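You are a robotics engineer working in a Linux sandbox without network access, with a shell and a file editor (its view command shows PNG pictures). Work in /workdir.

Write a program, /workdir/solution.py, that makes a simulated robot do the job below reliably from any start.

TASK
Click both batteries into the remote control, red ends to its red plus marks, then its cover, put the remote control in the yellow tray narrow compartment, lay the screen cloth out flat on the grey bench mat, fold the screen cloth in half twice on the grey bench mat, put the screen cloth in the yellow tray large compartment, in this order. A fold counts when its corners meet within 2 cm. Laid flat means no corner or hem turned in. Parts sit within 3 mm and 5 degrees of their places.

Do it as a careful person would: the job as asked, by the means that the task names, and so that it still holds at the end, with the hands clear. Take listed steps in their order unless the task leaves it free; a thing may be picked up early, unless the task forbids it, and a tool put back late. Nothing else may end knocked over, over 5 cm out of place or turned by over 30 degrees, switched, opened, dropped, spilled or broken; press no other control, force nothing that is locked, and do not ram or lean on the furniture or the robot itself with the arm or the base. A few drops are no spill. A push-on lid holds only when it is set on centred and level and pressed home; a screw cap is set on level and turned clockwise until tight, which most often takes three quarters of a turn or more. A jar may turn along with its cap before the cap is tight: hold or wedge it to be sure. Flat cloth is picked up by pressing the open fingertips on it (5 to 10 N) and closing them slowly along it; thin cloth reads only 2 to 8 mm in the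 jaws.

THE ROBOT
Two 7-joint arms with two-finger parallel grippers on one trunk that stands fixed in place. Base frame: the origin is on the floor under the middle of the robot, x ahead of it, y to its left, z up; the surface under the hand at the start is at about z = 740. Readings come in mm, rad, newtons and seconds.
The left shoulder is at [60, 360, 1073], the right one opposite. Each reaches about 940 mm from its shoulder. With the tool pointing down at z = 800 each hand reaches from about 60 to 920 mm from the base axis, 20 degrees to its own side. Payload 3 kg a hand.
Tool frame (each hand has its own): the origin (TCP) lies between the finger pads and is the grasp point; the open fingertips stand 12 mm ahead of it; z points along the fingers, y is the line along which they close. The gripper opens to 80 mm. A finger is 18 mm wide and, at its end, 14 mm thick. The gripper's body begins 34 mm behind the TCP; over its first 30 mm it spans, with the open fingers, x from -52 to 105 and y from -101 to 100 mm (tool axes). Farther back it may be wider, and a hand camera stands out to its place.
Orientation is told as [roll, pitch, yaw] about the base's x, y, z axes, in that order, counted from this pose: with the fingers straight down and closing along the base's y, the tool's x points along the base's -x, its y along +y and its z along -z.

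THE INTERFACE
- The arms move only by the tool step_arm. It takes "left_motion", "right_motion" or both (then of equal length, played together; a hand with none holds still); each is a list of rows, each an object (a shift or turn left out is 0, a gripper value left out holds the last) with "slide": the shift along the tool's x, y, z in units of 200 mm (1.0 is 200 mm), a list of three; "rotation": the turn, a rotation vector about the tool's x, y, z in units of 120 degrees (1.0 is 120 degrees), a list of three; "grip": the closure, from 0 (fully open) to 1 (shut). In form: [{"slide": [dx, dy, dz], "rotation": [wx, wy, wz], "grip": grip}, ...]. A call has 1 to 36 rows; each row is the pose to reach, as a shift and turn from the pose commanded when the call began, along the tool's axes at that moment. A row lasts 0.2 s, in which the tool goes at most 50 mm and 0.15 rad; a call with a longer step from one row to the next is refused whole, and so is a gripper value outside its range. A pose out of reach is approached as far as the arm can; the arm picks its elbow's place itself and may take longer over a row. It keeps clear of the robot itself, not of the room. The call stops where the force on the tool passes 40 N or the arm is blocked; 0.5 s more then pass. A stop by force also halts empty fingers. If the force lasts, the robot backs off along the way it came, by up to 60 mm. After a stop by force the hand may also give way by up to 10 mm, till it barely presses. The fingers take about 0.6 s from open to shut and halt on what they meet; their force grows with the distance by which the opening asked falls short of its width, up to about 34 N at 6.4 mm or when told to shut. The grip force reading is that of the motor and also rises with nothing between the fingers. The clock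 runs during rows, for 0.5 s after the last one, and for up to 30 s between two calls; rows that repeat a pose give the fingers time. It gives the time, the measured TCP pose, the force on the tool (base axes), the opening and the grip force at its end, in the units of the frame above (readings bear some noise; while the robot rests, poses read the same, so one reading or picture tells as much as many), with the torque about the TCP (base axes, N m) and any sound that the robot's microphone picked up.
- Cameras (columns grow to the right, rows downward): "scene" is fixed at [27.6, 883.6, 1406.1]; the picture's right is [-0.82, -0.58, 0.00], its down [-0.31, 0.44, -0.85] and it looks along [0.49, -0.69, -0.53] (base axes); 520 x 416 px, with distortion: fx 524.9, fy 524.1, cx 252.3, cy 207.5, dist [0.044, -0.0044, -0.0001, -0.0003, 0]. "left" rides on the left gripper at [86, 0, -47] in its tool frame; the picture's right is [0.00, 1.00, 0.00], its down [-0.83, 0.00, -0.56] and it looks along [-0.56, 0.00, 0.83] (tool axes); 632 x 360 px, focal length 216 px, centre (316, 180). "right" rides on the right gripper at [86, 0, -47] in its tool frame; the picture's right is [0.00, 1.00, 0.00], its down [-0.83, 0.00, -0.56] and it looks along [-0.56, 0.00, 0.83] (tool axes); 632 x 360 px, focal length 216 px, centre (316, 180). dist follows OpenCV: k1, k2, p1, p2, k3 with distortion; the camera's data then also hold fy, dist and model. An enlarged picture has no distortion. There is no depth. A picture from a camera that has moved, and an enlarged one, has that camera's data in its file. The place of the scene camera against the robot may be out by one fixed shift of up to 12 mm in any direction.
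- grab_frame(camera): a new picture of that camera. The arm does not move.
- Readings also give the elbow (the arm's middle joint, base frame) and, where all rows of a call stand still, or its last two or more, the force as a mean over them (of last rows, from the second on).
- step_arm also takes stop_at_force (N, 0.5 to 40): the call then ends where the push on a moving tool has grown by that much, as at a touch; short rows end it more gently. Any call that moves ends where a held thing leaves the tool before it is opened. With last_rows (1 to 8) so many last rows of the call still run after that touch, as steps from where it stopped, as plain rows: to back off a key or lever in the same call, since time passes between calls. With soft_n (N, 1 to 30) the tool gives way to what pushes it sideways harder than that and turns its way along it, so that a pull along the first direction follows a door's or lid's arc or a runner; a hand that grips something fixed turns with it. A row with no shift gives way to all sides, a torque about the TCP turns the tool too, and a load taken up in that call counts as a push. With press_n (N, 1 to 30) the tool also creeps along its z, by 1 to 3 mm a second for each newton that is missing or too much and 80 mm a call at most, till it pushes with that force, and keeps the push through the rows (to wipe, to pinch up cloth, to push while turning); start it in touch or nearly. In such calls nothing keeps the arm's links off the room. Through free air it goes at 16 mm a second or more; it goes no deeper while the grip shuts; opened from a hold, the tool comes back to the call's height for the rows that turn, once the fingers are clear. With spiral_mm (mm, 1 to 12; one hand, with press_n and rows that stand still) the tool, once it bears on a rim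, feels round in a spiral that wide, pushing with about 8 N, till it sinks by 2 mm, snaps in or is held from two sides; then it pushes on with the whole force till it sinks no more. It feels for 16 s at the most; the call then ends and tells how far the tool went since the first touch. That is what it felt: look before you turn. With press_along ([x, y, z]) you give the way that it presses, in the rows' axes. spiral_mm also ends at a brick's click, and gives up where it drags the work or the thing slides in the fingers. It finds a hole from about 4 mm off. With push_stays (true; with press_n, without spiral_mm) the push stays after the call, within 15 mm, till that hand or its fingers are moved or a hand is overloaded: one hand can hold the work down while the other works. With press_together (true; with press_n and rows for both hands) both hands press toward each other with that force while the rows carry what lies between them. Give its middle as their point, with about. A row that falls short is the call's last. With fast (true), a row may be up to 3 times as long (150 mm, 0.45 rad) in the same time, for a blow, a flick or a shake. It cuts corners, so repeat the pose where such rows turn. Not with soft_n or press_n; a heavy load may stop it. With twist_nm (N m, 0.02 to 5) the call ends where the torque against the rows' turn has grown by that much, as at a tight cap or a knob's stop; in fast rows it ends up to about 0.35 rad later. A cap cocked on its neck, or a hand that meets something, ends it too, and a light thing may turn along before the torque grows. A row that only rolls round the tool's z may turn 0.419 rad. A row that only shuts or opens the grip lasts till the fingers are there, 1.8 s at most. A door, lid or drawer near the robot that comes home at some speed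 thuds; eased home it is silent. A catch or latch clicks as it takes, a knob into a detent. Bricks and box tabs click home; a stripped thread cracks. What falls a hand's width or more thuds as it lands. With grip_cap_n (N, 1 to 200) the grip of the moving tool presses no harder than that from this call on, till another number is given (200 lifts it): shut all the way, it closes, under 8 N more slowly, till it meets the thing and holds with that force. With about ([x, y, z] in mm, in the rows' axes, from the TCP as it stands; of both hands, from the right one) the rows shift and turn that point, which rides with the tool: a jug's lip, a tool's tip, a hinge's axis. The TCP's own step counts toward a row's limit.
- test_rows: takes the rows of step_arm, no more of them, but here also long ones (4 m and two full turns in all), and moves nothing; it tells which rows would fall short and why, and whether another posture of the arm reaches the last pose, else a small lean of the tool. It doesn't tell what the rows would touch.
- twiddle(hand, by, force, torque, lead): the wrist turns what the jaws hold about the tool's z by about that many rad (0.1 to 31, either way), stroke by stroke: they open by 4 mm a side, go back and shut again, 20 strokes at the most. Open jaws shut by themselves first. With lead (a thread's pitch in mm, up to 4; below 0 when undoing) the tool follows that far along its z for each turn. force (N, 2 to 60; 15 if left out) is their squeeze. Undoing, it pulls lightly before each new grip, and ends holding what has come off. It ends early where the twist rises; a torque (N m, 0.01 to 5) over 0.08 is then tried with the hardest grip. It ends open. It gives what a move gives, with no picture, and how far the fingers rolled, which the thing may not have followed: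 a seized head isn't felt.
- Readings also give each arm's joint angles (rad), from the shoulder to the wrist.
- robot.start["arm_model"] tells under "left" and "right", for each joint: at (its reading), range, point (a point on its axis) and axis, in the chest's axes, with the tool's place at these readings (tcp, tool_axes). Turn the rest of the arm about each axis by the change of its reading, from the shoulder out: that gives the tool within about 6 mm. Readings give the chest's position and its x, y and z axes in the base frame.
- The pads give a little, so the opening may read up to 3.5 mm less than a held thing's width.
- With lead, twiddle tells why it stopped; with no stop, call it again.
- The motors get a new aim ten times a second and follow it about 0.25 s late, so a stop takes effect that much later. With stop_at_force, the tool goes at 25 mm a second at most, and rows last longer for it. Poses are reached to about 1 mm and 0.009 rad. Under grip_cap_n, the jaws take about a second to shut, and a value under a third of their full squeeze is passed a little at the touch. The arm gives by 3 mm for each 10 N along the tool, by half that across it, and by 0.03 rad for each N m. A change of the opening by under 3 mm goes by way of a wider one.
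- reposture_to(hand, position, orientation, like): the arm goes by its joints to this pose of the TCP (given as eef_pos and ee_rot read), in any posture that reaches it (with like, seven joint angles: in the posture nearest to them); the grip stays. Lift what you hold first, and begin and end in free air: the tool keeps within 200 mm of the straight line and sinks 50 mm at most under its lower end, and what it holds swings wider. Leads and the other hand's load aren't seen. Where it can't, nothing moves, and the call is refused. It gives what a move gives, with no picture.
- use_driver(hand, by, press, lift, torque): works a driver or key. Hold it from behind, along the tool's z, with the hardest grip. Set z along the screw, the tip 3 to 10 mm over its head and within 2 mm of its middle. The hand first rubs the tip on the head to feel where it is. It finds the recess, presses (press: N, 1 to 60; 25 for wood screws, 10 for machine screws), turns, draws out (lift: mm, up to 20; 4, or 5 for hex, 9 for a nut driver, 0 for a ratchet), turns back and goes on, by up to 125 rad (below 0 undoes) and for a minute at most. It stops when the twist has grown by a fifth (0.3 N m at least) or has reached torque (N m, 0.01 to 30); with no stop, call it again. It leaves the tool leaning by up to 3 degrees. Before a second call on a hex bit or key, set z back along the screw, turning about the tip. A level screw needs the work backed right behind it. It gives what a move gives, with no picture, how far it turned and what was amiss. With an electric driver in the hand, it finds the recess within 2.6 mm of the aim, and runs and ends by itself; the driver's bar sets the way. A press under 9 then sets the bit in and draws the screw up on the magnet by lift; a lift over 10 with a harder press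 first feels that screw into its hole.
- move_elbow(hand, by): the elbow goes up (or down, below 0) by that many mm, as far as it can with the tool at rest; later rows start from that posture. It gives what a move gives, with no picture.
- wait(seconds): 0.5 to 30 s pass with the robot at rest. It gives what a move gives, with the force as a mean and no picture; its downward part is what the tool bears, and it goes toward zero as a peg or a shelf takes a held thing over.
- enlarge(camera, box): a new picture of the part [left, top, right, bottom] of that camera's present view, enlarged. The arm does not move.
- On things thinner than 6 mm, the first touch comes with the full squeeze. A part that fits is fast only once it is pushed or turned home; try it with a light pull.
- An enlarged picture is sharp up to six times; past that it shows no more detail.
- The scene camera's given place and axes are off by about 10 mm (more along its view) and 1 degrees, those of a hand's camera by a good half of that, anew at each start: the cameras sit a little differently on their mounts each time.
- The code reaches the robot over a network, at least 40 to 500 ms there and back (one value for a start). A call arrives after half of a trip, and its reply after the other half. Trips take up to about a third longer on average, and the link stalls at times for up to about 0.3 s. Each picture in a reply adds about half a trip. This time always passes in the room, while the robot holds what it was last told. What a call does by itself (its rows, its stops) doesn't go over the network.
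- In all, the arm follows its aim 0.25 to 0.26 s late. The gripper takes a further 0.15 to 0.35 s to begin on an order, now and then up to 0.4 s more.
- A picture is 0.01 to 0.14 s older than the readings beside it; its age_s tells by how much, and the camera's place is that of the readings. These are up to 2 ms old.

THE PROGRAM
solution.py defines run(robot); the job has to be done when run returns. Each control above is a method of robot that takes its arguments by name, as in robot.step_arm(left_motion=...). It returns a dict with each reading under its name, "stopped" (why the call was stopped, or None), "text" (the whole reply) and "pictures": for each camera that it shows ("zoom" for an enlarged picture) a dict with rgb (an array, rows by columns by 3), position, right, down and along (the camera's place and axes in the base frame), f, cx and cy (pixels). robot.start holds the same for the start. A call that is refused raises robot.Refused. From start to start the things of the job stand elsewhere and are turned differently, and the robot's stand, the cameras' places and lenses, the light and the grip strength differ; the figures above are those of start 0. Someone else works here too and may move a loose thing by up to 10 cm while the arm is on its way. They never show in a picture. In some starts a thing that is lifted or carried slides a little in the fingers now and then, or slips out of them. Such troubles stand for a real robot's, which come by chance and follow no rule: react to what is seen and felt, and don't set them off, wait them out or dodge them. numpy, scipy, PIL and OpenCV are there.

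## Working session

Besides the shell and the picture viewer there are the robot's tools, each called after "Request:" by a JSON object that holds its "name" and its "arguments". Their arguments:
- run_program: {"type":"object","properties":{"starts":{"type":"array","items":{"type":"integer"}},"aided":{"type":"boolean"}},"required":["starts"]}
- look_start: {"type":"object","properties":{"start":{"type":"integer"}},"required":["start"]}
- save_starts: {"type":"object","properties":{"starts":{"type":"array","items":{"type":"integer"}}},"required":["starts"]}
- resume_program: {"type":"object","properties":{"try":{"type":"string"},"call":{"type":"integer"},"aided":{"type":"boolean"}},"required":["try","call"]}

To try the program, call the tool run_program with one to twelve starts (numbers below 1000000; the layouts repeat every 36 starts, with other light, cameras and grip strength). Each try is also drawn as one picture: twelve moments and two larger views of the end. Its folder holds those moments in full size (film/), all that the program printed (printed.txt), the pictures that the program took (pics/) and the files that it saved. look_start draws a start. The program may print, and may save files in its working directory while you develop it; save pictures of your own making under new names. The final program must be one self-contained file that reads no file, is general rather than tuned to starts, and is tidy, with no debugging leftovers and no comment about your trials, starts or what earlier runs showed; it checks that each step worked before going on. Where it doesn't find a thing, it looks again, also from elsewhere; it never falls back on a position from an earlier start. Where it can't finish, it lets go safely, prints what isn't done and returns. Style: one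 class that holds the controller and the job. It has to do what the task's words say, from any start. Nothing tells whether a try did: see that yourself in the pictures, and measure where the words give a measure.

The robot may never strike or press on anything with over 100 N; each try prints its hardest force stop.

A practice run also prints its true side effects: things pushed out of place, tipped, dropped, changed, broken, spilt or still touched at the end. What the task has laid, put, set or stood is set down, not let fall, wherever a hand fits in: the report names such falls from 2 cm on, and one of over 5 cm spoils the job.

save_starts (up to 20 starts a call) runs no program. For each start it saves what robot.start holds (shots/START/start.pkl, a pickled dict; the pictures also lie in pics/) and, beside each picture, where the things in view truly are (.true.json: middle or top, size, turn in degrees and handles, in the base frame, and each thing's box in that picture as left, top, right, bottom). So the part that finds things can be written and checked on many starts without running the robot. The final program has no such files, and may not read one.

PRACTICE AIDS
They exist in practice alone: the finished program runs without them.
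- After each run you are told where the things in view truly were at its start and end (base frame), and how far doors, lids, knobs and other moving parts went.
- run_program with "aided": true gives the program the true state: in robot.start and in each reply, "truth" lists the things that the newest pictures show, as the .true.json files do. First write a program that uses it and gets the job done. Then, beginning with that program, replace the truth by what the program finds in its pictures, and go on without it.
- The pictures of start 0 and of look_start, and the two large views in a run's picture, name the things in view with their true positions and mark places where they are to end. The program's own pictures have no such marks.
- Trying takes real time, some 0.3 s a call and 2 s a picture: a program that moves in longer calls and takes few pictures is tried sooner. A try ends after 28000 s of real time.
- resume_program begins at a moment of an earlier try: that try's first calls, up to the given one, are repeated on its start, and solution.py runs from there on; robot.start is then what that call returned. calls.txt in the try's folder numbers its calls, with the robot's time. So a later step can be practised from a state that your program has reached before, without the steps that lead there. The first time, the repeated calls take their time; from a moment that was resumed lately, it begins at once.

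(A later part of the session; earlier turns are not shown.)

```bash
cd /workdir; cat src/b_motion.py src/e_cloth.py
```

```text
class Job:
    """The controller and the job."""

    def __init__(self, robot):
        self.robot = robot
        self.reading = robot.start
        self.aim = {}
        for hand in HANDS:
            self.aim[hand] = np.r_[self.reading[hand + "_eef_pos"], self.reading[hand + "_ee_rot"]]
            self.aim[hand][5] = self.wrist_yaw(hand, self.aim[hand], self.aim[hand][5])
        self.lens = {hand: np.zeros(6) for hand in HANDS}
        self.mat = self.tray = self.board = self.remote = self.battery = self.cover = self.cloth = None
        self.board_home = self.lead = None
        self.missed = np.zeros(2)  # where the last grasp failed

    # ---- moving ----

    @staticmethod
    def arm_heading(hand, xy):
        return angle_of(np.asarray(xy[:2]) - SHOULDER[hand][:2])

    def wrist_yaw(self, hand, xy, yaw, period=2 * np.pi):
        """The yaw, give or take whole periods, that is nearest the middle of the wrist's range."""
        return wrap(yaw, self.arm_heading(hand, xy) + YAW_MIDDLE[hand], period)

    def measured(self, hand):
        tool = np.r_[self.reading[hand + "_eef_pos"], self.reading[hand + "_ee_rot"]]
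        tool[5] = wrap(tool[5], self.aim[hand][5])
        return tool

    def opening(self, hand):
        return self.reading[hand + "_opening"]

    def play(self, paths, openings=None, **options):
        """Runs each hand through its poses, a row each. Tells whether the last row was reached."""
        count = len(next(iter(paths.values())))
        done = 0
        while done < count:
            end = min(count, done + 36)
            while end > done + 1 and any(np.abs(path[end - 1] - self.aim[hand])[3:].sum() > 2.0
                                         for hand, path in paths.items()):
                end -= 1
            motions = {}
            for hand, path in paths.items():
                axes = axes_of(self.aim[hand])
                rows = motions[hand + "_motion"] = []
                for index in range(done, end):
                    spin = Rotation.from_matrix(axes.T @ axes_of(path[index])).as_rotvec()
                    rows.append({"slide": list(axes.T @ (path[index] - self.aim[hand])[:3] / 200),
                                 "rotation": list(spin / np.radians(120))})
                    if openings is not None:
                        rows[-1]["grip"] = 1 - float(np.broadcast_to(openings, count)[index]) / 80
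            self.reading = self.robot.step_arm(**motions, **options)
            strayed = self.reading["stopped"] or "out of reach" in self.reading["text"] or "press_n" in options
            for hand, path in paths.items():
                self.aim[hand] = np.array(path[end - 1])
                if strayed:
                    self.aim[hand] = self.measured(hand)
                if "press_n" in options and not self.reading["stopped"]:
                    self.aim[hand][2] -= GIVE * self.reading[hand + "_wrist_force"][2]
            gaps = np.array([self.aim[hand] - path[end - 1] for hand, path in paths.items()])
            if "press_n" in options:
                gaps[:, 2] = 0
            if self.reading["stopped"] or (np.abs(gaps) > [4, 4, 4, 0.06, 0.06, 0.06]).any():
                return False
            done = end
        return True

    def move(self, targets, step=45.0, opening=None, **options):
        """Moves the hands in straight lines through their one or more target poses."""
        targets = {hand: np.atleast_2d(way) for hand, way in targets.items()}
        paths = {hand: [self.aim[hand]] for hand in targets}
        for index in range(len(next(iter(targets.values())))):
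            legs = [way[index] - paths[hand][-1] for hand, way in targets.items()]
            rows = max(max(np.linalg.norm(leg[:3]) / step, np.abs(leg[3:]).sum() / 0.145, 1) for leg in legs)
            for hand, way in targets.items():
                paths[hand] += list(np.linspace(paths[hand][-1], way[index], int(np.ceil(rows)) + 1)[1:])
        return self.play({hand: path[1:] for hand, path in paths.items()}, opening, **options)

    def jaws(self, hands, openings, **options):
        """Takes the jaws through these openings with the hands at rest."""
        openings = np.atleast_1d(openings)
        return self.play({hand: [self.aim[hand]] * len(openings) for hand in hands}, openings, **options)

    def rise(self, hands, height):
        lifts = {hand: max(0, height - self.aim[hand][2]) for hand in hands}
        if max(lifts.values()) > 1:
            self.move({hand: raised(self.aim[hand], lift) for hand, lift in lifts.items()})

    def park(self, hands):
        """Takes the hands out to the sides, and their arms back to a plain posture."""
        for hand in hands:
            if np.abs(PARK[hand] - self.aim[hand]).max() > 5:
                self.rise([hand], CLEAR + 60)
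                try:
                    self.reading = self.robot.reposture_to(hand=hand, position=list(PARK[hand][:3]),
                                                           orientation=list(PARK[hand][3:]), like=PARK_JOINTS)
                    self.aim[hand] = PARK[hand].copy()
                except self.robot.Refused:
                    if not self.move({hand: PARK[hand]}):
                        raise Unfinished(f"the {hand} arm cannot get out of the way")

    def travel(self, targets, opening=None, height=CLEAR, slack=0):
        """Takes the hands up, across and down to their targets, with an idle hand parked. Tells whether they got there."""
        self.park([hand for hand in HANDS if hand not in targets])
        for attempt in range(2):
            if attempt:
                self.park(targets)
            self.rise(targets, height)
            ways = {hand: [raised(tool, max(0, height - tool[2])), tool] for hand, tool in targets.items()}
            if self.move(ways, opening=opening) or all(np.abs(self.aim[hand] - tool).max() < slack for hand, tool in targets.items()):
                return True
        return False

    def reach_margin(self, hand, places):
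        spans = np.linalg.norm(np.atleast_2d(places)[:, :2] - SHOULDER[hand][:2], axis=1)
        return min(spans.min() - REACH[0], REACH[1] - spans.max())

    def hand_for(self, place):
        """The hand to look at a place: the right one, unless the place is on the left or out of its reach."""
        return "right" if place[1] < 30 and self.reach_margin("right", place) > -60 else "left"

    def hand_to_touch(self, places):
        return max(HANDS, key=lambda hand: min(self.reach_margin(hand, places), 5 * (hand == "right")))

    def wrist_margin(self, hand, xy, yaw):
        return YAW_SPAN - abs(wrap(yaw - self.arm_heading(hand, xy) - YAW_MIDDLE[hand]))

    # ---- seeing ----

    @staticmethod
    def viewpoint(target, distance, yaw, pitch=NADIR):
        """The tool pose that puts the target in the middle of the hand's picture."""
        tool = pose(target, target[2], yaw, pitch)
        tool[:3] -= axes_of(tool) @ (CAMERA_AXES[:, 2] * distance + CAMERA_PLACE)
        return tool

    def camera(self, view, lens=None):
        """Place and axes of the camera that took the view."""
        lens = self.lens[view.hand] if lens is None else lens
        axes = axes_of(view.tool)
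        mount = CAMERA_AXES @ Rotation.from_rotvec(lens[3:] / 200).as_matrix()
        return view.tool[:3] + axes @ (CAMERA_PLACE + lens[:3]), axes @ mount

    def project(self, view, points, lens=None):
        place, axes = self.camera(view, lens)
        seen = (np.asarray(points, float) - place) @ axes
        return seen[..., :2] / np.maximum(seen[..., 2:], 1) * view.focal + view.centre

    def picture(self, hand, target=None, reach=None):
        """A view of all that the hand's camera sees, or an enlarged one of `reach` mm around the target."""
        view = SimpleNamespace(hand=hand, tool=self.measured(hand), focal=CAMERA_FOCAL, centre=CAMERA_SIZE / 2)
        if target is None:
            shot = self.robot.grab_frame(camera=hand)["pictures"][hand]
        else:
            place, axes = self.camera(view)
            half = np.clip(reach * view.focal / ((target - place) @ axes[:, 2]), 30, 178) * CAMERA_SIZE / CAMERA_SIZE[1]
            middle = np.clip(self.project(view, target), half, CAMERA_SIZE - half)
            box = [int(edge) for edge in (*(middle - half), *(middle + half))]
            shot = self.robot.enlarge(camera=hand, box=box)["pictures"]["zoom"]
        axes = np.array([shot["right"], shot["down"], shot["along"]]).T @ CAMERA_AXES.T
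        view.tool = np.r_[shot["position"] - axes @ CAMERA_PLACE, Rotation.from_matrix(axes @ TOOL_DOWN).as_euler("xyz")]
        view.rgb = np.asarray(shot["rgb"], np.uint8)
        view.focal, view.centre = shot["f"], np.array([shot["cx"], shot["cy"]]) - 0.5
        view.tones = tones_of(view.rgb)
        return view

    def rays(self, view, pixels, lens=None):
        place, axes = self.camera(view, lens)
        flat = (np.asarray(pixels, float) - view.centre) / view.focal
        ways = flat @ axes[:, :2].T + axes[:, 2]
        return place, ways / np.linalg.norm(ways, axis=-1, keepdims=True)

    def locate(self, view, pixels, z):
        """Where the pixels lie on the level plane at height z."""
        place, ways = self.rays(view, pixels)
        return (place + ways * (z - place[2]) / ways[..., 2:])[..., :2]

    def triangulate(self, views, pixels, seen, lens):
        """The points seen at pixels[view, point], and each view's misses, in mm at 200 mm from the camera."""
        places, ways = map(np.array, zip(*(self.rays(view, row, lens) for view, row in zip(views, pixels))))
        across = (np.eye(3) - ways[..., :, None] * ways[..., None, :]) * seen[..., None, None]
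        points = np.linalg.solve(across.sum(0) + 1e-9 * np.eye(3),
                                 np.einsum("vpij,vj->pi", across, places)[..., None])[..., 0]
        misses = [(self.project(view, points, lens) - row) * 200 / view.focal for view, row in zip(views, pixels)]
        return points, misses * seen[..., None]

    def fit_lens(self, views):
        """The camera's errors of mounting, from details matched between the views."""
        sift = cv2.SIFT_create(contrastThreshold=0.008, enable_precise_upscale=True)
        found = [sift.detectAndCompute(cv2.cvtColor(view.rgb, cv2.COLOR_RGB2GRAY), None) for view in views]
        if min(len(spots) for spots, _ in found) < 10:
            return None
        pixels = np.zeros((len(views), len(found[0][0]), 2))
        seen = np.zeros(pixels.shape[:2], bool)
        for index, (spots, looks) in enumerate(found):
            for best, second in cv2.BFMatcher().knnMatch(found[0][1], looks, k=2):
                if best.distance < 0.75 * second.distance:
                    pixels[index, best.queryIdx] = spots[best.trainIdx].pt
                    seen[index, best.queryIdx] = True
        lens = np.zeros(6)
        for limit in (9.0, 3.0, 1.0, 0.4):
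            used = seen.copy()
            for index in range(1, len(views)):
                pair = [0, index]
                points, misses = self.triangulate([views[0], views[index]], pixels[pair], seen[pair], lens)
                used[index] &= (np.linalg.norm(misses[0], axis=-1) < limit) & (np.abs(points[:, 2] - 765) < 60)
            used &= np.linalg.norm(self.triangulate(views, pixels, used, lens)[1], axis=-1).max(0) < 1.5 * limit
            if used[1:].sum(1).min() < 6:
                return None
            tracks = used.sum(0) > 1
            lens = least_squares(
                lambda guess: np.r_[self.triangulate(views, pixels[:, tracks], used[:, tracks], guess)[1].ravel(),
                                    0.03 * guess], lens, loss="soft_l1", f_scale=limit / 4).x
        return lens

    # ---- the cloth ----

    def see_cloth(self, reach=215):
        """Looks at the cloth from above, till all of it is near the middle of the view."""
        elsewhere = [self.mat.centre + [0, shift] for shift in (0, -220, 220)]
        for _ in range(8):
            guess = self.cloth
            view = self.view_of("left", np.r_[guess.centre, TABLE], 1.85 * reach, reach, wrap(guess.yaw, 0, np.pi / 2))
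            whole = self.find_cloth(view)
            if whole and np.linalg.norm(whole.centre - guess.centre) < 60:
                self.cloth = whole
                return whole
            reach = max(reach, 215)
            rough = whole or self.spot(view, "orange", TABLE)
            if not rough and not elsewhere:
                break
            self.cloth = rough or box(elsewhere.pop(0), 0, TABLE)
        raise Unfinished("the cloth is not to be found")

    def cloth_site(self, board):
        """Where the flat cloth has the most room, and how much."""
        places = (self.mat.centre + grid(70, 300, 5)).reshape(-1, 2)
        square = wrap(self.tray.yaw, 0, np.pi / 2)
        best = []
        for yaw in np.radians(np.arange(-24, 25, 2)):
            site = box(places, yaw, TABLE, np.full(2, CLOTH_SIDE))
            corners = places[:, None] + turn(CORNERS * (CLOTH_SIDE / 2 - 15), yaw)
            spans = np.linalg.norm(corners - [SHOULDER[hand][:2] for hand in HANDS * 2], axis=-1)
            room = np.min([gap_between(site, self.tray), gap_between(site, board), margin_within(site, self.mat) + 10,
                           spans.min(1) - REACH[0] - 25, REACH[1] + 15 - spans.max(1)], 0)
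            scores = np.minimum(room, 25) - 0.03 * np.linalg.norm(places - self.cloth.centre, axis=1) - 5 * abs(yaw - square)
            best.append((scores.max(), room[scores.argmax()], box(places[scores.argmax()], yaw, TABLE, site.size)))
        return max(best, key=lambda option: option[0])[1:]

    def side_by_side(self, places, z, yaw):
        """Poses for the left and the right hand, with their cameras turned outward."""
        return {hand: pose(place, z, yaw + side * np.pi / 2) for hand, place, side in zip(HANDS, places, (-1, 1))}

    def drag(self, tools, ends):
        """Presses the shut fingertips on the cloth and draws them along to their ends."""
        self.travel({hand: raised(tool, 30) for hand, tool in tools.items()}, opening=0)
        self.move({hand: raised(tool, 3) for hand, tool in tools.items()}, step=12, stop_at_force=6)
        self.jaws(list(tools), [0] * 3, press_n=4)
        self.move({hand: np.r_[ends[hand], self.aim[hand][2:]] for hand in tools}, step=15, press_n=4)
        self.move({hand: raised(self.aim[hand], 50) for hand in tools})

    def is_flat(self, cloth, yaw):
        """Whether the cloth lies free and shows its full size every way."""
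        spans = [np.linalg.norm(edge_of(cloth, start, way) - edge_of(cloth, start, way + np.pi))
                 for way in (yaw, yaw + np.pi / 2)
                 for start in cloth.centre + np.outer(np.linspace(-0.35, 0.35, 7) * cloth.size[1], heading(way + np.pi / 2))]
        return (cloth.area > 0.93 * CLOTH_SIDE ** 2 and min(spans) > CLOTH_SIDE - 20
                and min(gap_between(cloth, thing) for thing in (self.tray, self.board)) > -2)

    def lay_flat(self, site):
        """Pulls the far and then the near corners outward, till the cloth is flat."""
        for pull in range(9):
            cloth = self.see_cloth()
            tips = tips_of(cloth, site.yaw)
            yaw = angle_of(tips[:2].sum(0) - tips[2:].sum(0))
            if pull % 2 == 0 and self.is_flat(cloth, yaw):
                return cloth
            tips = tips_of(cloth, yaw)
            edge, beyond = (slice(2, 4), 0) if pull % 2 else (slice(0, 2), 10)
            inward = (tips.mean(0) - tips) / np.linalg.norm(tips.mean(0) - tips, axis=1, keepdims=True)
            ends = site.centre + turn(CORNERS * (CLOTH_SIDE / 2 - 15) + [beyond, 0], site.yaw)
            self.drag(self.side_by_side((tips + 28 * inward)[edge], CLOTH_TOUCH, site.yaw), dict(zip(HANDS, ends[edge])))
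            self.cloth = site
        raise Unfinished("the cloth does not lie flat")

    def press_on(self, tools, opening, force):
        """Presses the open fingertips on the cloth."""
        self.move({hand: raised(tool, 25) for hand, tool in tools.items()})
        self.move({hand: [raised(tool, 25), raised(tool, 15), raised(tool, 6)] for hand, tool in tools.items()}, step=12, opening=opening)
        self.jaws(list(tools), [opening] * 4, press_n=force, grip_cap_n=30)

    def shut(self, hands, **options):
        """Shuts the nearly closed jaws on the cloth between them, and gives the hands that have got none."""
        weak = hands
        for attempt in range(3):
            if attempt:
                self.jaws(weak, [max(map(self.opening, weak)) + 7], **options)
            self.jaws(weak, [0] * 6, **options)
            weak = [hand for hand in hands if self.reading[hand + "_grip_force"] < 15 and self.opening(hand) > 1.2]
            if not weak:
                break
        return [hand for hand in hands if self.opening(hand) <= 1.2]

    def pinch(self, tools, force):
        """Gathers a pleat in each hand; a hand that gets none tries again, wider and harder. Tells whether all hold."""
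        self.travel({hand: raised(tool, 35) for hand, tool in tools.items()}, opening=50)
        for more in (0, 4, 8):
            width = 50 + 2 * more
            self.press_on(tools, width, force + more)
            self.jaws(list(tools), np.arange(width - 8, 8, -8), press_n=force + more)
            tools = {hand: tools[hand] for hand in self.shut(list(tools), press_n=force + more)}
            if not tools:
                return True
        return False

    def take_up(self, tools, force):
        """Pinches the cloth at two points of its fold line and lifts them a little. Tells whether both hands hold."""
        self.park(HANDS)
        held = self.pinch(tools, force)
        self.move({hand: pose(tool, 785, tool[5]) for hand, tool in tools.items()}, step=15)
        return held and min(map(self.opening, HANDS)) > 1.2

    def lay_down(self, tools, path):
        """Takes the held fold line along a path of shifts and heights, and lets go of it."""
        for shift, z in path:
            self.move({hand: pose(tool[:2] + shift, z, tool[5]) for hand, tool in tools.items()}, step=30 if z > 880 else 20)
        self.jaws(HANDS, [40, 40])
        self.move({hand: raised(self.aim[hand], 80) for hand in HANDS})

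    def double(self, tools, way):
        """Hangs the cloth by its fold line, and lays it down with that line leading along `way`."""
        self.lay_down(tools, [(ahead * way, z) for ahead, z in ((0, 840), (-100, 930), (-100, 900), (-40, 865), (75, 762))])

    def first_fold(self, site):
        """Folds the flat cloth into a strip that runs away from the robot, with its hems on the right."""
        for _ in range(3):
            cloth = self.lay_flat(site)
            tips = tips_of(cloth, wrap(cloth.yaw, 0, np.pi / 2))
            far, near = tips[:2].mean(0), tips[2:].mean(0)
            yaw, middle = angle_of(far - near), (far + near) / 2
            tools = {hand: pose(middle + side * (CLOTH_SIDE / 2 - 18) * heading(yaw), CLOTH_TOUCH, yaw)
                     for hand, side in zip(HANDS, (1, -1))}
            if self.take_up(tools, 10):
                return self.double(tools, heading(yaw + np.pi / 2))
            self.lay_down(tools, [(0, 762)])
        raise Unfinished("the flat cloth cannot be taken up")

    def bare_margin(self, cloth, hem, yaw):
        """How far the lower layer sticks out at this point of its hem: the upper layer's edge casts a shadow."""
        view = self.picture("left", np.r_[hem + 20 * heading(yaw + np.pi / 2), cloth.z], 70)
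        band = hem + turn(grid(40, 30, 0.5) + [0, 30], yaw)
        inside = cv2.erode(np.uint8(coloured(view, "orange")), np.ones((5, 5)))
        shades = self.sample(view, np.where(inside, view.tones.brightness, np.nan), band, cloth.z)
        rises = np.nan_to_num(shades[4:] / shades[:-4] - 1).mean(1)
        return 1 + rises.argmax() / 2 if rises.max() > 0.015 else 0.0

    def overhang(self, hand, yaw):
        """How much farther the strip's edge runs ahead of the hand that holds it than behind it."""
        view, band = self.picture(hand), grid(190, 25, 1.0) + [0, 25 if hand == "right" else -25]
        along = band[self.sample(view, coloured(view, "orange"), self.aim[hand][:2] + turn(band, yaw), TABLE + 2) > 0.5][:, 0]
        return np.sort(along)[[3, -4]].sum() if len(along) > 100 else np.nan

    def stretch(self, strip):
        """Draws the two ends of the strip back out to where they lay."""
        cloth, yaw = self.see_cloth(), wrap(strip.yaw, 0, np.pi)
        for hand, way in zip(HANDS, (yaw, yaw + np.pi)):
            start = edge_of(cloth, strip.centre, way) - 25 * heading(way)
            self.drag({hand: pose(start, CLOTH_TOUCH, yaw)}, {hand: strip.centre + (CLOTH_SIDE / 2 - 20) * heading(way)})

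    def second_fold(self):
        """Folds the strip into a square. The right hand takes the lower layer alone, which carries the upper one."""
        for attempt in range(4):
            strip = self.see_cloth()
            if np.abs(strip.size - [CLOTH_SIDE, CLOTH_SIDE / 2]).max() > 35:
                raise Unfinished("the first fold has not come out even")
            tips = tips_of(strip, wrap(strip.yaw, 0, np.pi))
            yaw = angle_of(tips[1] - tips[3])
            along, across = heading(yaw), heading(yaw + np.pi / 2)
            spine = edge_of(strip, (tips[0] + tips[2]) / 2 + (7.5 if attempt else 8.5) * along - 40 * across, yaw + np.pi / 2)
            hem = edge_of(strip, (tips[1] + tips[3]) / 2 + 6.5 * along + 40 * across, yaw - np.pi / 2)
            inset = np.clip(self.bare_margin(strip, hem, yaw) - 11, -5, 8)
            tools = self.side_by_side([spine - 2 * across, hem + inset * across], CLOTH_TOUCH, yaw)
            if self.take_up(tools, 8):
                left, right = (self.overhang(hand, yaw) for hand in HANDS)
                if -26 - 3 * attempt < right < -6 + 1.5 * attempt and left + right > -52 - 6 * attempt:
                    self.lead = yaw - np.pi / 4
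                    return self.double(tools, -along)
            self.lay_down(tools, [(0, 762)])
            self.stretch(strip)
        raise Unfinished("the folded cloth cannot be taken up by its middle")

    def see_square(self):
        """Looks at the twice folded cloth. Gives it with its outline measured from the tip of its loose corners."""
        cloth = self.see_cloth(140)
        if np.abs(cloth.size - CLOTH_SIDE / 2).max() > 40:
            raise Unfinished("the cloth does not lie folded in a square")
        self.lead = wrap(cloth.yaw + np.pi / 4, self.lead, np.pi / 2)
        out, cloth.aside = turn(cloth.outline - cloth.centre, -self.lead).T
        cloth.tip, cloth.depths = out.max(), out.max() - out
        return cloth

    def clamp(self, cloth):
        """Closes the left fingers, just clear of the mat, on the four loose corners. Gives how far they are from the tip."""
        depth = next(depth for depth in range(40, 0, -1) if np.ptp(cloth.aside[cloth.depths < depth]) < 71)
        span = cloth.aside[cloth.depths < depth]
        place = cloth.centre + turn([cloth.tip - depth + 9, (span.min() + span.max()) / 2], self.lead)
        tool = pose(place, TABLE + TIP, self.wrist_yaw("left", place, self.lead, np.pi))
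        if not self.travel({"left": raised(tool, 35)}, opening=78):
            raise Unfinished("the folded cloth is out of reach")
        self.press_on({"left": tool}, 78, 5)
        self.move({"left": raised(self.aim["left"], GIVE * self.reading["left_wrist_force"][2] + 1.4)})
        self.jaws(["left"], np.arange(68, 8, -10))
        self.shut(["left"])
        self.move({"left": raised(self.aim["left"], 5)})
        return depth - 9

    def smooth(self, floor, behind, start, end):
        """Lets go of the corners, and flattens the ridge behind them by opening the fingers on it."""
        grip, ahead = self.aim["left"].copy(), np.r_[heading(self.lead), 0, 0, 0, 0]
        self.jaws(["left"], [16, 28, 40, 52, 58, 58])
        self.move({"left": [raised(grip + out * ahead, up) for out, up in ((12, 8), (14, 20), (36, 28), (36, 60))]}, step=12)
        tool = pose(grip - behind * ahead, floor + TIP + 2, grip[5])
        self.move({"left": [raised(tool, 62)] * 4}, opening=start)
        self.move({"left": tool}, step=10, stop_at_force=4)
        self.jaws(["left"], np.linspace(start, end, 5), press_n=3)
        self.move({"left": raised(tool, 58)}, step=15)

    def square_up(self):
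        """Squeezes the four loose corners together, till they show as one that is no blunter than a right angle."""
        for squeezes in range(4):
            cloth = self.see_square()
            excess = max(np.ptp(cloth.aside[cloth.depths < depth]) - 2 * depth for depth in (10, 18, 26))
            if excess < (-np.inf, 6, 9, 20)[squeezes]:
                return
            if squeezes < 3:
                self.clamp(cloth)
                self.smooth(TABLE, 14, 8, 36)
        raise Unfinished("the corners of the cloth do not meet")

    def fold_cloth(self):
        self.first_fold(self.make_room())
        self.second_fold()
        self.square_up()

    def carry_cloth(self, depth):
        """Hangs the cloth by the clamped corners, and lays it along a diagonal of the large compartment."""
        def merit(end):
            places = goal.centre + np.outer([10, 110], heading(end))
            wrist = min(self.wrist_margin("left", place, grip[5] + end - self.lead) for place in places)
            return min(self.reach_margin("left", places), 200 * wrist - 20, 40) - abs(wrap(end - self.lead))

        goal, grip = self.in_tray(LARGE), self.aim["left"].copy()
        end = max(goal.yaw + np.pi / 4 + np.arange(4) * np.pi / 2, key=merit)
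        rest = goal.centre + (103 - depth) * heading(end)
        yaw = self.wrist_yaw("left", rest, grip[5] + end - self.lead)
        up = [pose(grip[:2] - back * heading(self.lead), z, grip[5]) for back, z in ((0, 780), (50, 880), (70, 935))]
        down = [pose(rest - back * heading(end), z, yaw) for back, z in ((70, 935), (70, 870), (0, 763))]
        for way in (up, down):
            if not self.move({"left": way}, step=19):
                self.move({"left": way[-1]}, step=19)
        self.cloth, self.lead = goal, end
        self.smooth(TRAY_FLOOR, 42, 16, 60)

    def stow_cloth(self):
        for attempt in range(5):
            self.see_tray()
            cloth, compartment = self.see_square(), self.in_tray(LARGE)
            if np.abs(turn(cloth.outline - compartment.centre, -compartment.yaw)).max() < TRAY_SIZE[1] / 2 + 9:
                return
            if gap_to(self.tray, cloth.centre) < 0:
                yaw = self.wrist_yaw("left", cloth.centre, compartment.yaw, np.pi / 2)
                self.drag({"left": pose(cloth.centre, TRAY_FLOOR + TIP + 5, yaw)}, {"left": compartment.centre})
                continue
            depth = self.clamp(cloth)
            if self.opening("left") > 4 - attempt:
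                self.carry_cloth(depth)
            else:
                self.smooth(TABLE, 14, 8, 36)
        raise Unfinished("the cloth does not lie in the large compartment")
```

```bash
cd /workdir; cat src/c_see.py; cat dev/build.sh; cat dev/table.py; cat dev/pick.py; ls; ls tries 2>/dev/null | tail -5
```

```text
    def sample(self, view, image, xy, z):
        """The image's values at these places on the level plane at height z; nan outside the view."""
        xy = np.asarray(xy, float)
        pixels = self.project(view, np.concatenate([xy, np.full(xy.shape[:-1] + (1,), z)], -1))
        return map_coordinates(np.float32(image), np.moveaxis(pixels[..., ::-1], -1, 0), order=1, cval=np.nan)

    def patches(self, view, mask, z, least):
        """The mask's whole patches of at least that area, as boxes on the level plane at height z, largest first."""
        contours, family = cv2.findContours(np.uint8(mask), cv2.RETR_CCOMP, cv2.CHAIN_APPROX_NONE)
        outlines = [np.float32(self.locate(view, contour[:, 0], z)) for index, contour in enumerate(contours)
                    if family[0, index, 3] < 0 and len(contour) > 12
                    and ((contour > 0) & (contour < np.array(mask.shape[::-1]) - 1)).all()]
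        boxes = [box_round(outline) for outline in outlines if cv2.contourArea(outline) > least]
        return sorted(boxes, key=lambda patch: -patch.area)

    def snap(self, layers, guess, size, z, rounds):
        """Shifts and turns a rectangle to where the (view, image) layers rise most on the way out across its sides.

        Each round gives a step in mm, how many steps it shifts, and how many it turns.
        """
        points, normals = rim_of(size, size.sum() / 60)
        centre, yaw = guess.centre, guess.yaw
        for step, shifts, turns in rounds:
            centres = centre + grid(shifts * step, shifts * step, step).reshape(-1, 1, 2)
            yaws = yaw + np.arange(-turns, turns + 1) * step / np.linalg.norm(size / 2)
            rims = [points + way * (0.7 * step + 0.3) * normals for way in (1, -1)]
            rises = np.array([[np.subtract(*(self.sample(view, image, centres + turn(rim, angle), z) for rim in rims))
                               for angle in yaws] for view, image in layers])
            scores = np.clip(np.nan_to_num(rises), -0.1, 0.25).max(0).mean(-1)
            best = np.unravel_index(scores.argmax(), scores.shape)
            centre, yaw = centres[best[1], 0], yaws[best[0]]
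        return SimpleNamespace(centre=centre, yaw=yaw, size=size, z=z, score=scores.max())

    def at_height(self, view, thing, z, new_z):
        """Moves a thing that was taken to lie at height z to the height where it really lies."""
        place = self.camera(view)[0]
        thing.centre = place[:2] + (thing.centre - place[:2]) * (place[2] - new_z) / (place[2] - z)
        thing.z = new_z
        return thing

    def height_by_size(self, view, z, ratio):
        """The height of a thing that looks `ratio` times its size when taken to lie at height z."""
        camera_z = self.camera(view)[0][2]
        return camera_z - (camera_z - z) / ratio

    @staticmethod
    def floor_at(height, floors):
        """The floor that is at about this height, else the height itself."""
        nearest = min(floors, key=lambda floor: abs(floor - height))
        return nearest if height < nearest + 4.5 else min(height, TABLE + 45)

    def spot(self, view, colour, z):
        """Roughly where the largest patch of that colour lies, though it may be partly hidden."""
        count, _, stats, middles = cv2.connectedComponentsWithStats(np.uint8(coloured(view, colour)))
        if count < 2 or stats[1:, cv2.CC_STAT_AREA].max() < 2500:
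            return None
        return box(self.locate(view, middles[1 + stats[1:, cv2.CC_STAT_AREA].argmax()], z), 0.0, z)

    def find_remote(self, view):
        """The remote control, by its label and its two red plus marks. Its yaw points from the bay to the label."""
        top = BOARD_TOP + REMOTE_SIZE[2]
        model = LABEL_PLACE - PLUS_PLACES.mean(0)
        for level in (1.05, 0.85, 1.3, 1.6, 0.7):
            for label in self.patches(view, view.tones.brightness > level, top, 600):
                if np.abs(label.size - LABEL_SIZE).max() > 6:
                    continue
                for yaw in (label.yaw, label.yaw + np.pi):
                    areas = [label.centre + turn(grid(9, 8, 0.4) + plus - LABEL_PLACE, yaw) for plus in PLUS_PLACES]
                    reds = [np.nan_to_num(self.sample(view, view.tones.redness, area, top)) for area in areas]
                    if not 0.015 < min(red.mean() for red in reds) <= max(red.mean() for red in reds) < 0.35:
                        continue
                    marks = np.mean([np.average(area, (0, 1), np.dstack([red, red])) for area, red in zip(areas, reds)], 0)
                    height = self.height_by_size(view, top, np.linalg.norm(label.centre - marks) / np.linalg.norm(model))
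                    remote = box(marks, angle_of(label.centre - marks) - angle_of(model), top, REMOTE_SIZE[:2])
                    remote.view = view
                    remote.floor = self.floor_at(height - REMOTE_SIZE[2], (TABLE, TRAY_FLOOR, BOARD_TOP))
                    self.at_height(view, remote, top, remote.floor + REMOTE_SIZE[2])
                    remote.centre = remote.centre - turn(PLUS_PLACES.mean(0), remote.yaw)
                    return remote
        return None

    def find_dark(self, view, z, size, slack, mask=True):
        """The dark grey rectangle within the mask that comes nearest to that size, whatever the picture's exposure."""
        def misfit(patch):
            return np.abs((patch.size - size) / slack).max() + 4 * (1 - patch.area / patch.size.prod())

        thin = np.ones((int(3.5 * view.focal / (self.camera(view)[0][2] - z)) * 2 + 1,) * 2)
        grey = mask & (view.tones.saturation < 0.35)
        darks = (np.uint8(grey & (view.tones.brightness < level)) for level in np.geomspace(0.35, 1.45, 30))
        found = [patch for dark in darks
                 for patch in self.patches(view, cv2.morphologyEx(dark, cv2.MORPH_OPEN, thin), z, 0.6 * size.prod())]
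        return min((patch for patch in found if misfit(patch) < 1.3), key=misfit, default=None)

    def find_remote_on_edge(self, view):
        """The remote control, where it stands on one of its long sides."""
        top = BOARD_TOP + REMOTE_SIZE[1]
        remote = self.find_dark(view, top, REMOTE_SIZE[[0, 2]], np.array([16, 10]))
        if remote is None:
            return None
        remote.floor = BOARD_TOP if gap_to(self.board, remote.centre) < 0 else TABLE
        return self.at_height(view, remote, top, remote.floor + REMOTE_SIZE[1])

    def find_batteries(self, view, z=BOARD_TOP + BATTERY_RADIUS):
        """The batteries in view, taken to lie at height z. Their yaws point to their red ends."""
        blue, red = (cv2.morphologyEx(np.uint8(coloured(view, colour)), cv2.MORPH_CLOSE, np.ones((3, 3)))
                     for colour in ("blue", "red"))
        ends, found = self.patches(view, red, z, 90), []
        for body in self.patches(view, blue, z, 280):
            misfits = [np.linalg.norm(np.abs(turn(end.centre - body.centre, -body.yaw)) - [BATTERY_SIZE[0] / 2, 0]) for end in ends]
            if min(misfits, default=np.inf) < 6:
                end = ends[np.argmin(misfits)]
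                battery = box_round(np.r_[body.outline, end.outline])
                battery.yaw, battery.z = wrap(battery.yaw, angle_of(end.centre - body.centre), np.pi), z
                battery.centre = battery.centre + 0.7 * heading(battery.yaw)
                if np.abs(battery.size - BATTERY_SIZE).max() < 10:
                    found.append(battery)
        return found

    def find_loose_battery(self, view):
        """Of the batteries that lie in no slot, the one nearest to where the last was."""
        seated = self.remote.floor + SEATED
        loose = [battery for battery in self.find_batteries(view, seated) if self.slot_of(battery) is None]
        for battery in loose:
            height = self.height_by_size(view, seated, battery.size[0] / BATTERY_SIZE[0]) - BATTERY_RADIUS
            self.at_height(view, battery, seated, self.floor_at(height, (TABLE, BOARD_TOP)) + BATTERY_RADIUS)
        return min(loose, key=lambda battery: np.linalg.norm(battery.centre - self.battery.centre), default=None)

    def find_cover(self, view):
        """The loose cover: a dark rectangle that is no part of the remote control."""
        places = self.locate(view, np.indices(view.rgb.shape[1::-1]).T, self.remote.z)
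        apart = (gap_to(self.remote, places) > 2.5) & (gap_to(self.mat, places) < 0)
        cover = self.find_dark(view, BOARD_TOP + COVER_SIZE[2], COVER_SIZE[:2] + 1, 11, apart)
        if cover is None:
            return None
        z = (BOARD_TOP if gap_to(self.board, cover.centre) < 0 else TABLE) + COVER_SIZE[2]
        self.at_height(view, cover, BOARD_TOP + COVER_SIZE[2], z)
        return self.snap([(view, view.tones.brightness)], cover, COVER_SIZE[:2], z, [(1.2, 6, 3), (0.2, 5, 4)])

    def find_board(self, view, guess):
        board = self.snap([(view, -view.tones.brightness)], guess, BOARD_SIZE, BOARD_TOP, [(6, 20, 10), (2, 3, 3), (0.7, 3, 3)])
        return board if board.score > 0.05 else None

    def find_mat(self, views):
        """The grey mat lies square to the robot, between paler or coloured surfaces."""
        layers = [(view, view.tones.brightness + view.tones.saturation) for view in views]
        mat = self.snap(layers, box([500, 100], 0, TABLE), MAT_SIZE, TABLE, [(5, 36, 0), (2.5, 3, 0)])
        return mat if mat.score > 0.07 else None

    def find_cloth(self, view):
        """The largest orange patch on the mat."""
        for patch in self.patches(view, coloured(view, "orange"), TABLE + 2, 9000):
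            if gap_to(self.mat, patch.centre) < 0:
                patch.z, patch.view = TABLE + 2, view
                return patch
        return None

    def find_tray(self, view):
        """The tray, if all of it is in view. Its yaw points to the narrow compartment."""
        for patch in self.patches(view, coloured(view, "yellow"), TRAY_RIM, 0.7 * TRAY_SIZE.prod()):
            if np.abs(patch.size - TRAY_SIZE).max() < 12:
                across = grid(12, 80, 1.0) + [DIVIDER, 0]
                yaws = (patch.yaw, patch.yaw + np.pi)
                profiles = [np.nanmedian(self.sample(view, view.tones.brightness, patch.centre + turn(across, yaw),
                                                     TRAY_RIM - 5), 0) for yaw in yaws]
                patch.yaw, patch.z = yaws[np.argmax(np.ptp(profiles, axis=1))], TRAY_RIM
                return patch
        return None

    def view_of(self, hand, target, distance, reach, yaw=None):
        """A view from straight above, with the target a little beyond the middle and so clear of the fingers."""
        facing = self.arm_heading(hand, target)
        yaw = facing if yaw is None else wrap(yaw, facing, np.pi)
        beside = np.r_[heading(yaw) * max(0, reach - 0.33 * distance), 0]
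        self.travel({hand: self.viewpoint(target + beside, distance, yaw)}, slack=0.1 * distance)
        return self.picture(hand, target, reach)

    def seek(self, name, finder, distance=165, reach=55):
        """Looks at a thing from close by. Where it is not at its last place, searches for it from higher up."""
        guess = getattr(self, name)
        places = [guess.centre + offset for offset in ([0, 0], [0, 170], [0, -170], [-90, 60], [90, -60], [0, 380])]
        for _ in range(12):
            target = np.r_[guess.centre, guess.z]
            found = finder(self.view_of(self.hand_for(target), target, distance, reach, guess.yaw + np.pi / 2))
            if found and np.linalg.norm(found.centre - guess.centre) < 0.08 * distance:
                setattr(self, name, found)
                return found
            while not found and places:
                target = np.r_[np.clip(places.pop(0), [340, -450], [660, 550]), guess.z]
                found = finder(self.view_of(self.hand_for(target), target, max(distance, 320), reach + 130))
            if not found:
                break
            guess = found
        raise Unfinished(f"the {name} is not to be found")
#!/bin/bash
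# build.sh tN : experiment build; all prints go to log.txt, only lines starting with '!' are printed
cd /workdir; { cat src/*.py dev/rec.py dev/cx.py; cat <<'P'
import builtins, os
def print(*a, **k):
    s = ' '.join(str(x) for x in a); open('log.txt', 'a').write(s + '\n')
    if s.startswith(('! tray', 'DONE', 'NOT DONE', 'real', 'The job', 'Stopped')): builtins.print(s)
N = int(os.getcwd().split('start')[-1].split('/')[0]) if 'start' in os.getcwd() else 0
P
for f in "$@"; do cat dev/$f.py; done; } > solution.py; python3 -m py_compile solution.py
exec(open('/workdir/dev/ld.py').read())
import re
def stats(K):
    K=np.array(K,float); d=K[2:,:2].mean(0)-K[:2,:2].mean(0)
    g=max(np.linalg.norm(a-b) for a in K for b in K)
    return '[r%+3.0f l%+3.0f b(%+3.0f%+3.0f) g%2.0f]'%(d[0],d[1],*(K[1,:2]-K[0,:2]),g)
for run in sys.argv[1:]:
  for f in sorted(glob.glob(f'/workdir/runs/{run}_start*/log.txt')):
    s=''
    try: V=pickle.load(open(f[:-7]+'views.pkl','rb'))
    except Exception: continue
    if 'q' in V:
        c,K,_=V['q']
        if K is not None:
            lead=wrap(c.yaw+np.pi/4, angle_of(K.mean(0)-c.centre), np.pi/2)
            out,aside=turn(c.outline-c.centre,-lead).T; dep=out.max()-out
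            s+=' ex%3.0f '%max(np.ptp(aside[dep<d])-2*d for d in (10,18,26))
    first=True
    for l in open(f):
        m=re.findall(r'\((-?\d+) (-?\d+)(?: (-?\d+))?\)',l)
        if len(m)!=4: continue
        K=[[float(x or 0) for x in t] for t in m]
        if l.startswith('! q'):
            if first: s+='Q'+stats(K)
            first=False
        elif l.startswith('! tray'): s+=' T'+stats(K)
        elif 'smooth' in l: s+=' '+l.split()[1][0]+stats(K)
        elif 'peek' in l: s+=' '+l.split()[2][0]+stats(K)
    print(f.split('runs/')[1].split('/')[0][9:],s)
import sys
# pick.py first_block : cloth-only starts, variant = block % n
b=int(sys.argv[1]); L=[3,6,11,16,17,19,24,25,27,31,35,6]; r=int(sys.argv[2]) if len(sys.argv)>2 else 0
L=L[r:]+L[:r]; print([36*(b+i)+l for i,l in enumerate(L)])
__pycache__
dev
pics
runs
shots
solution.py
src
src_057
src_061
src_064
start0
v
var
```

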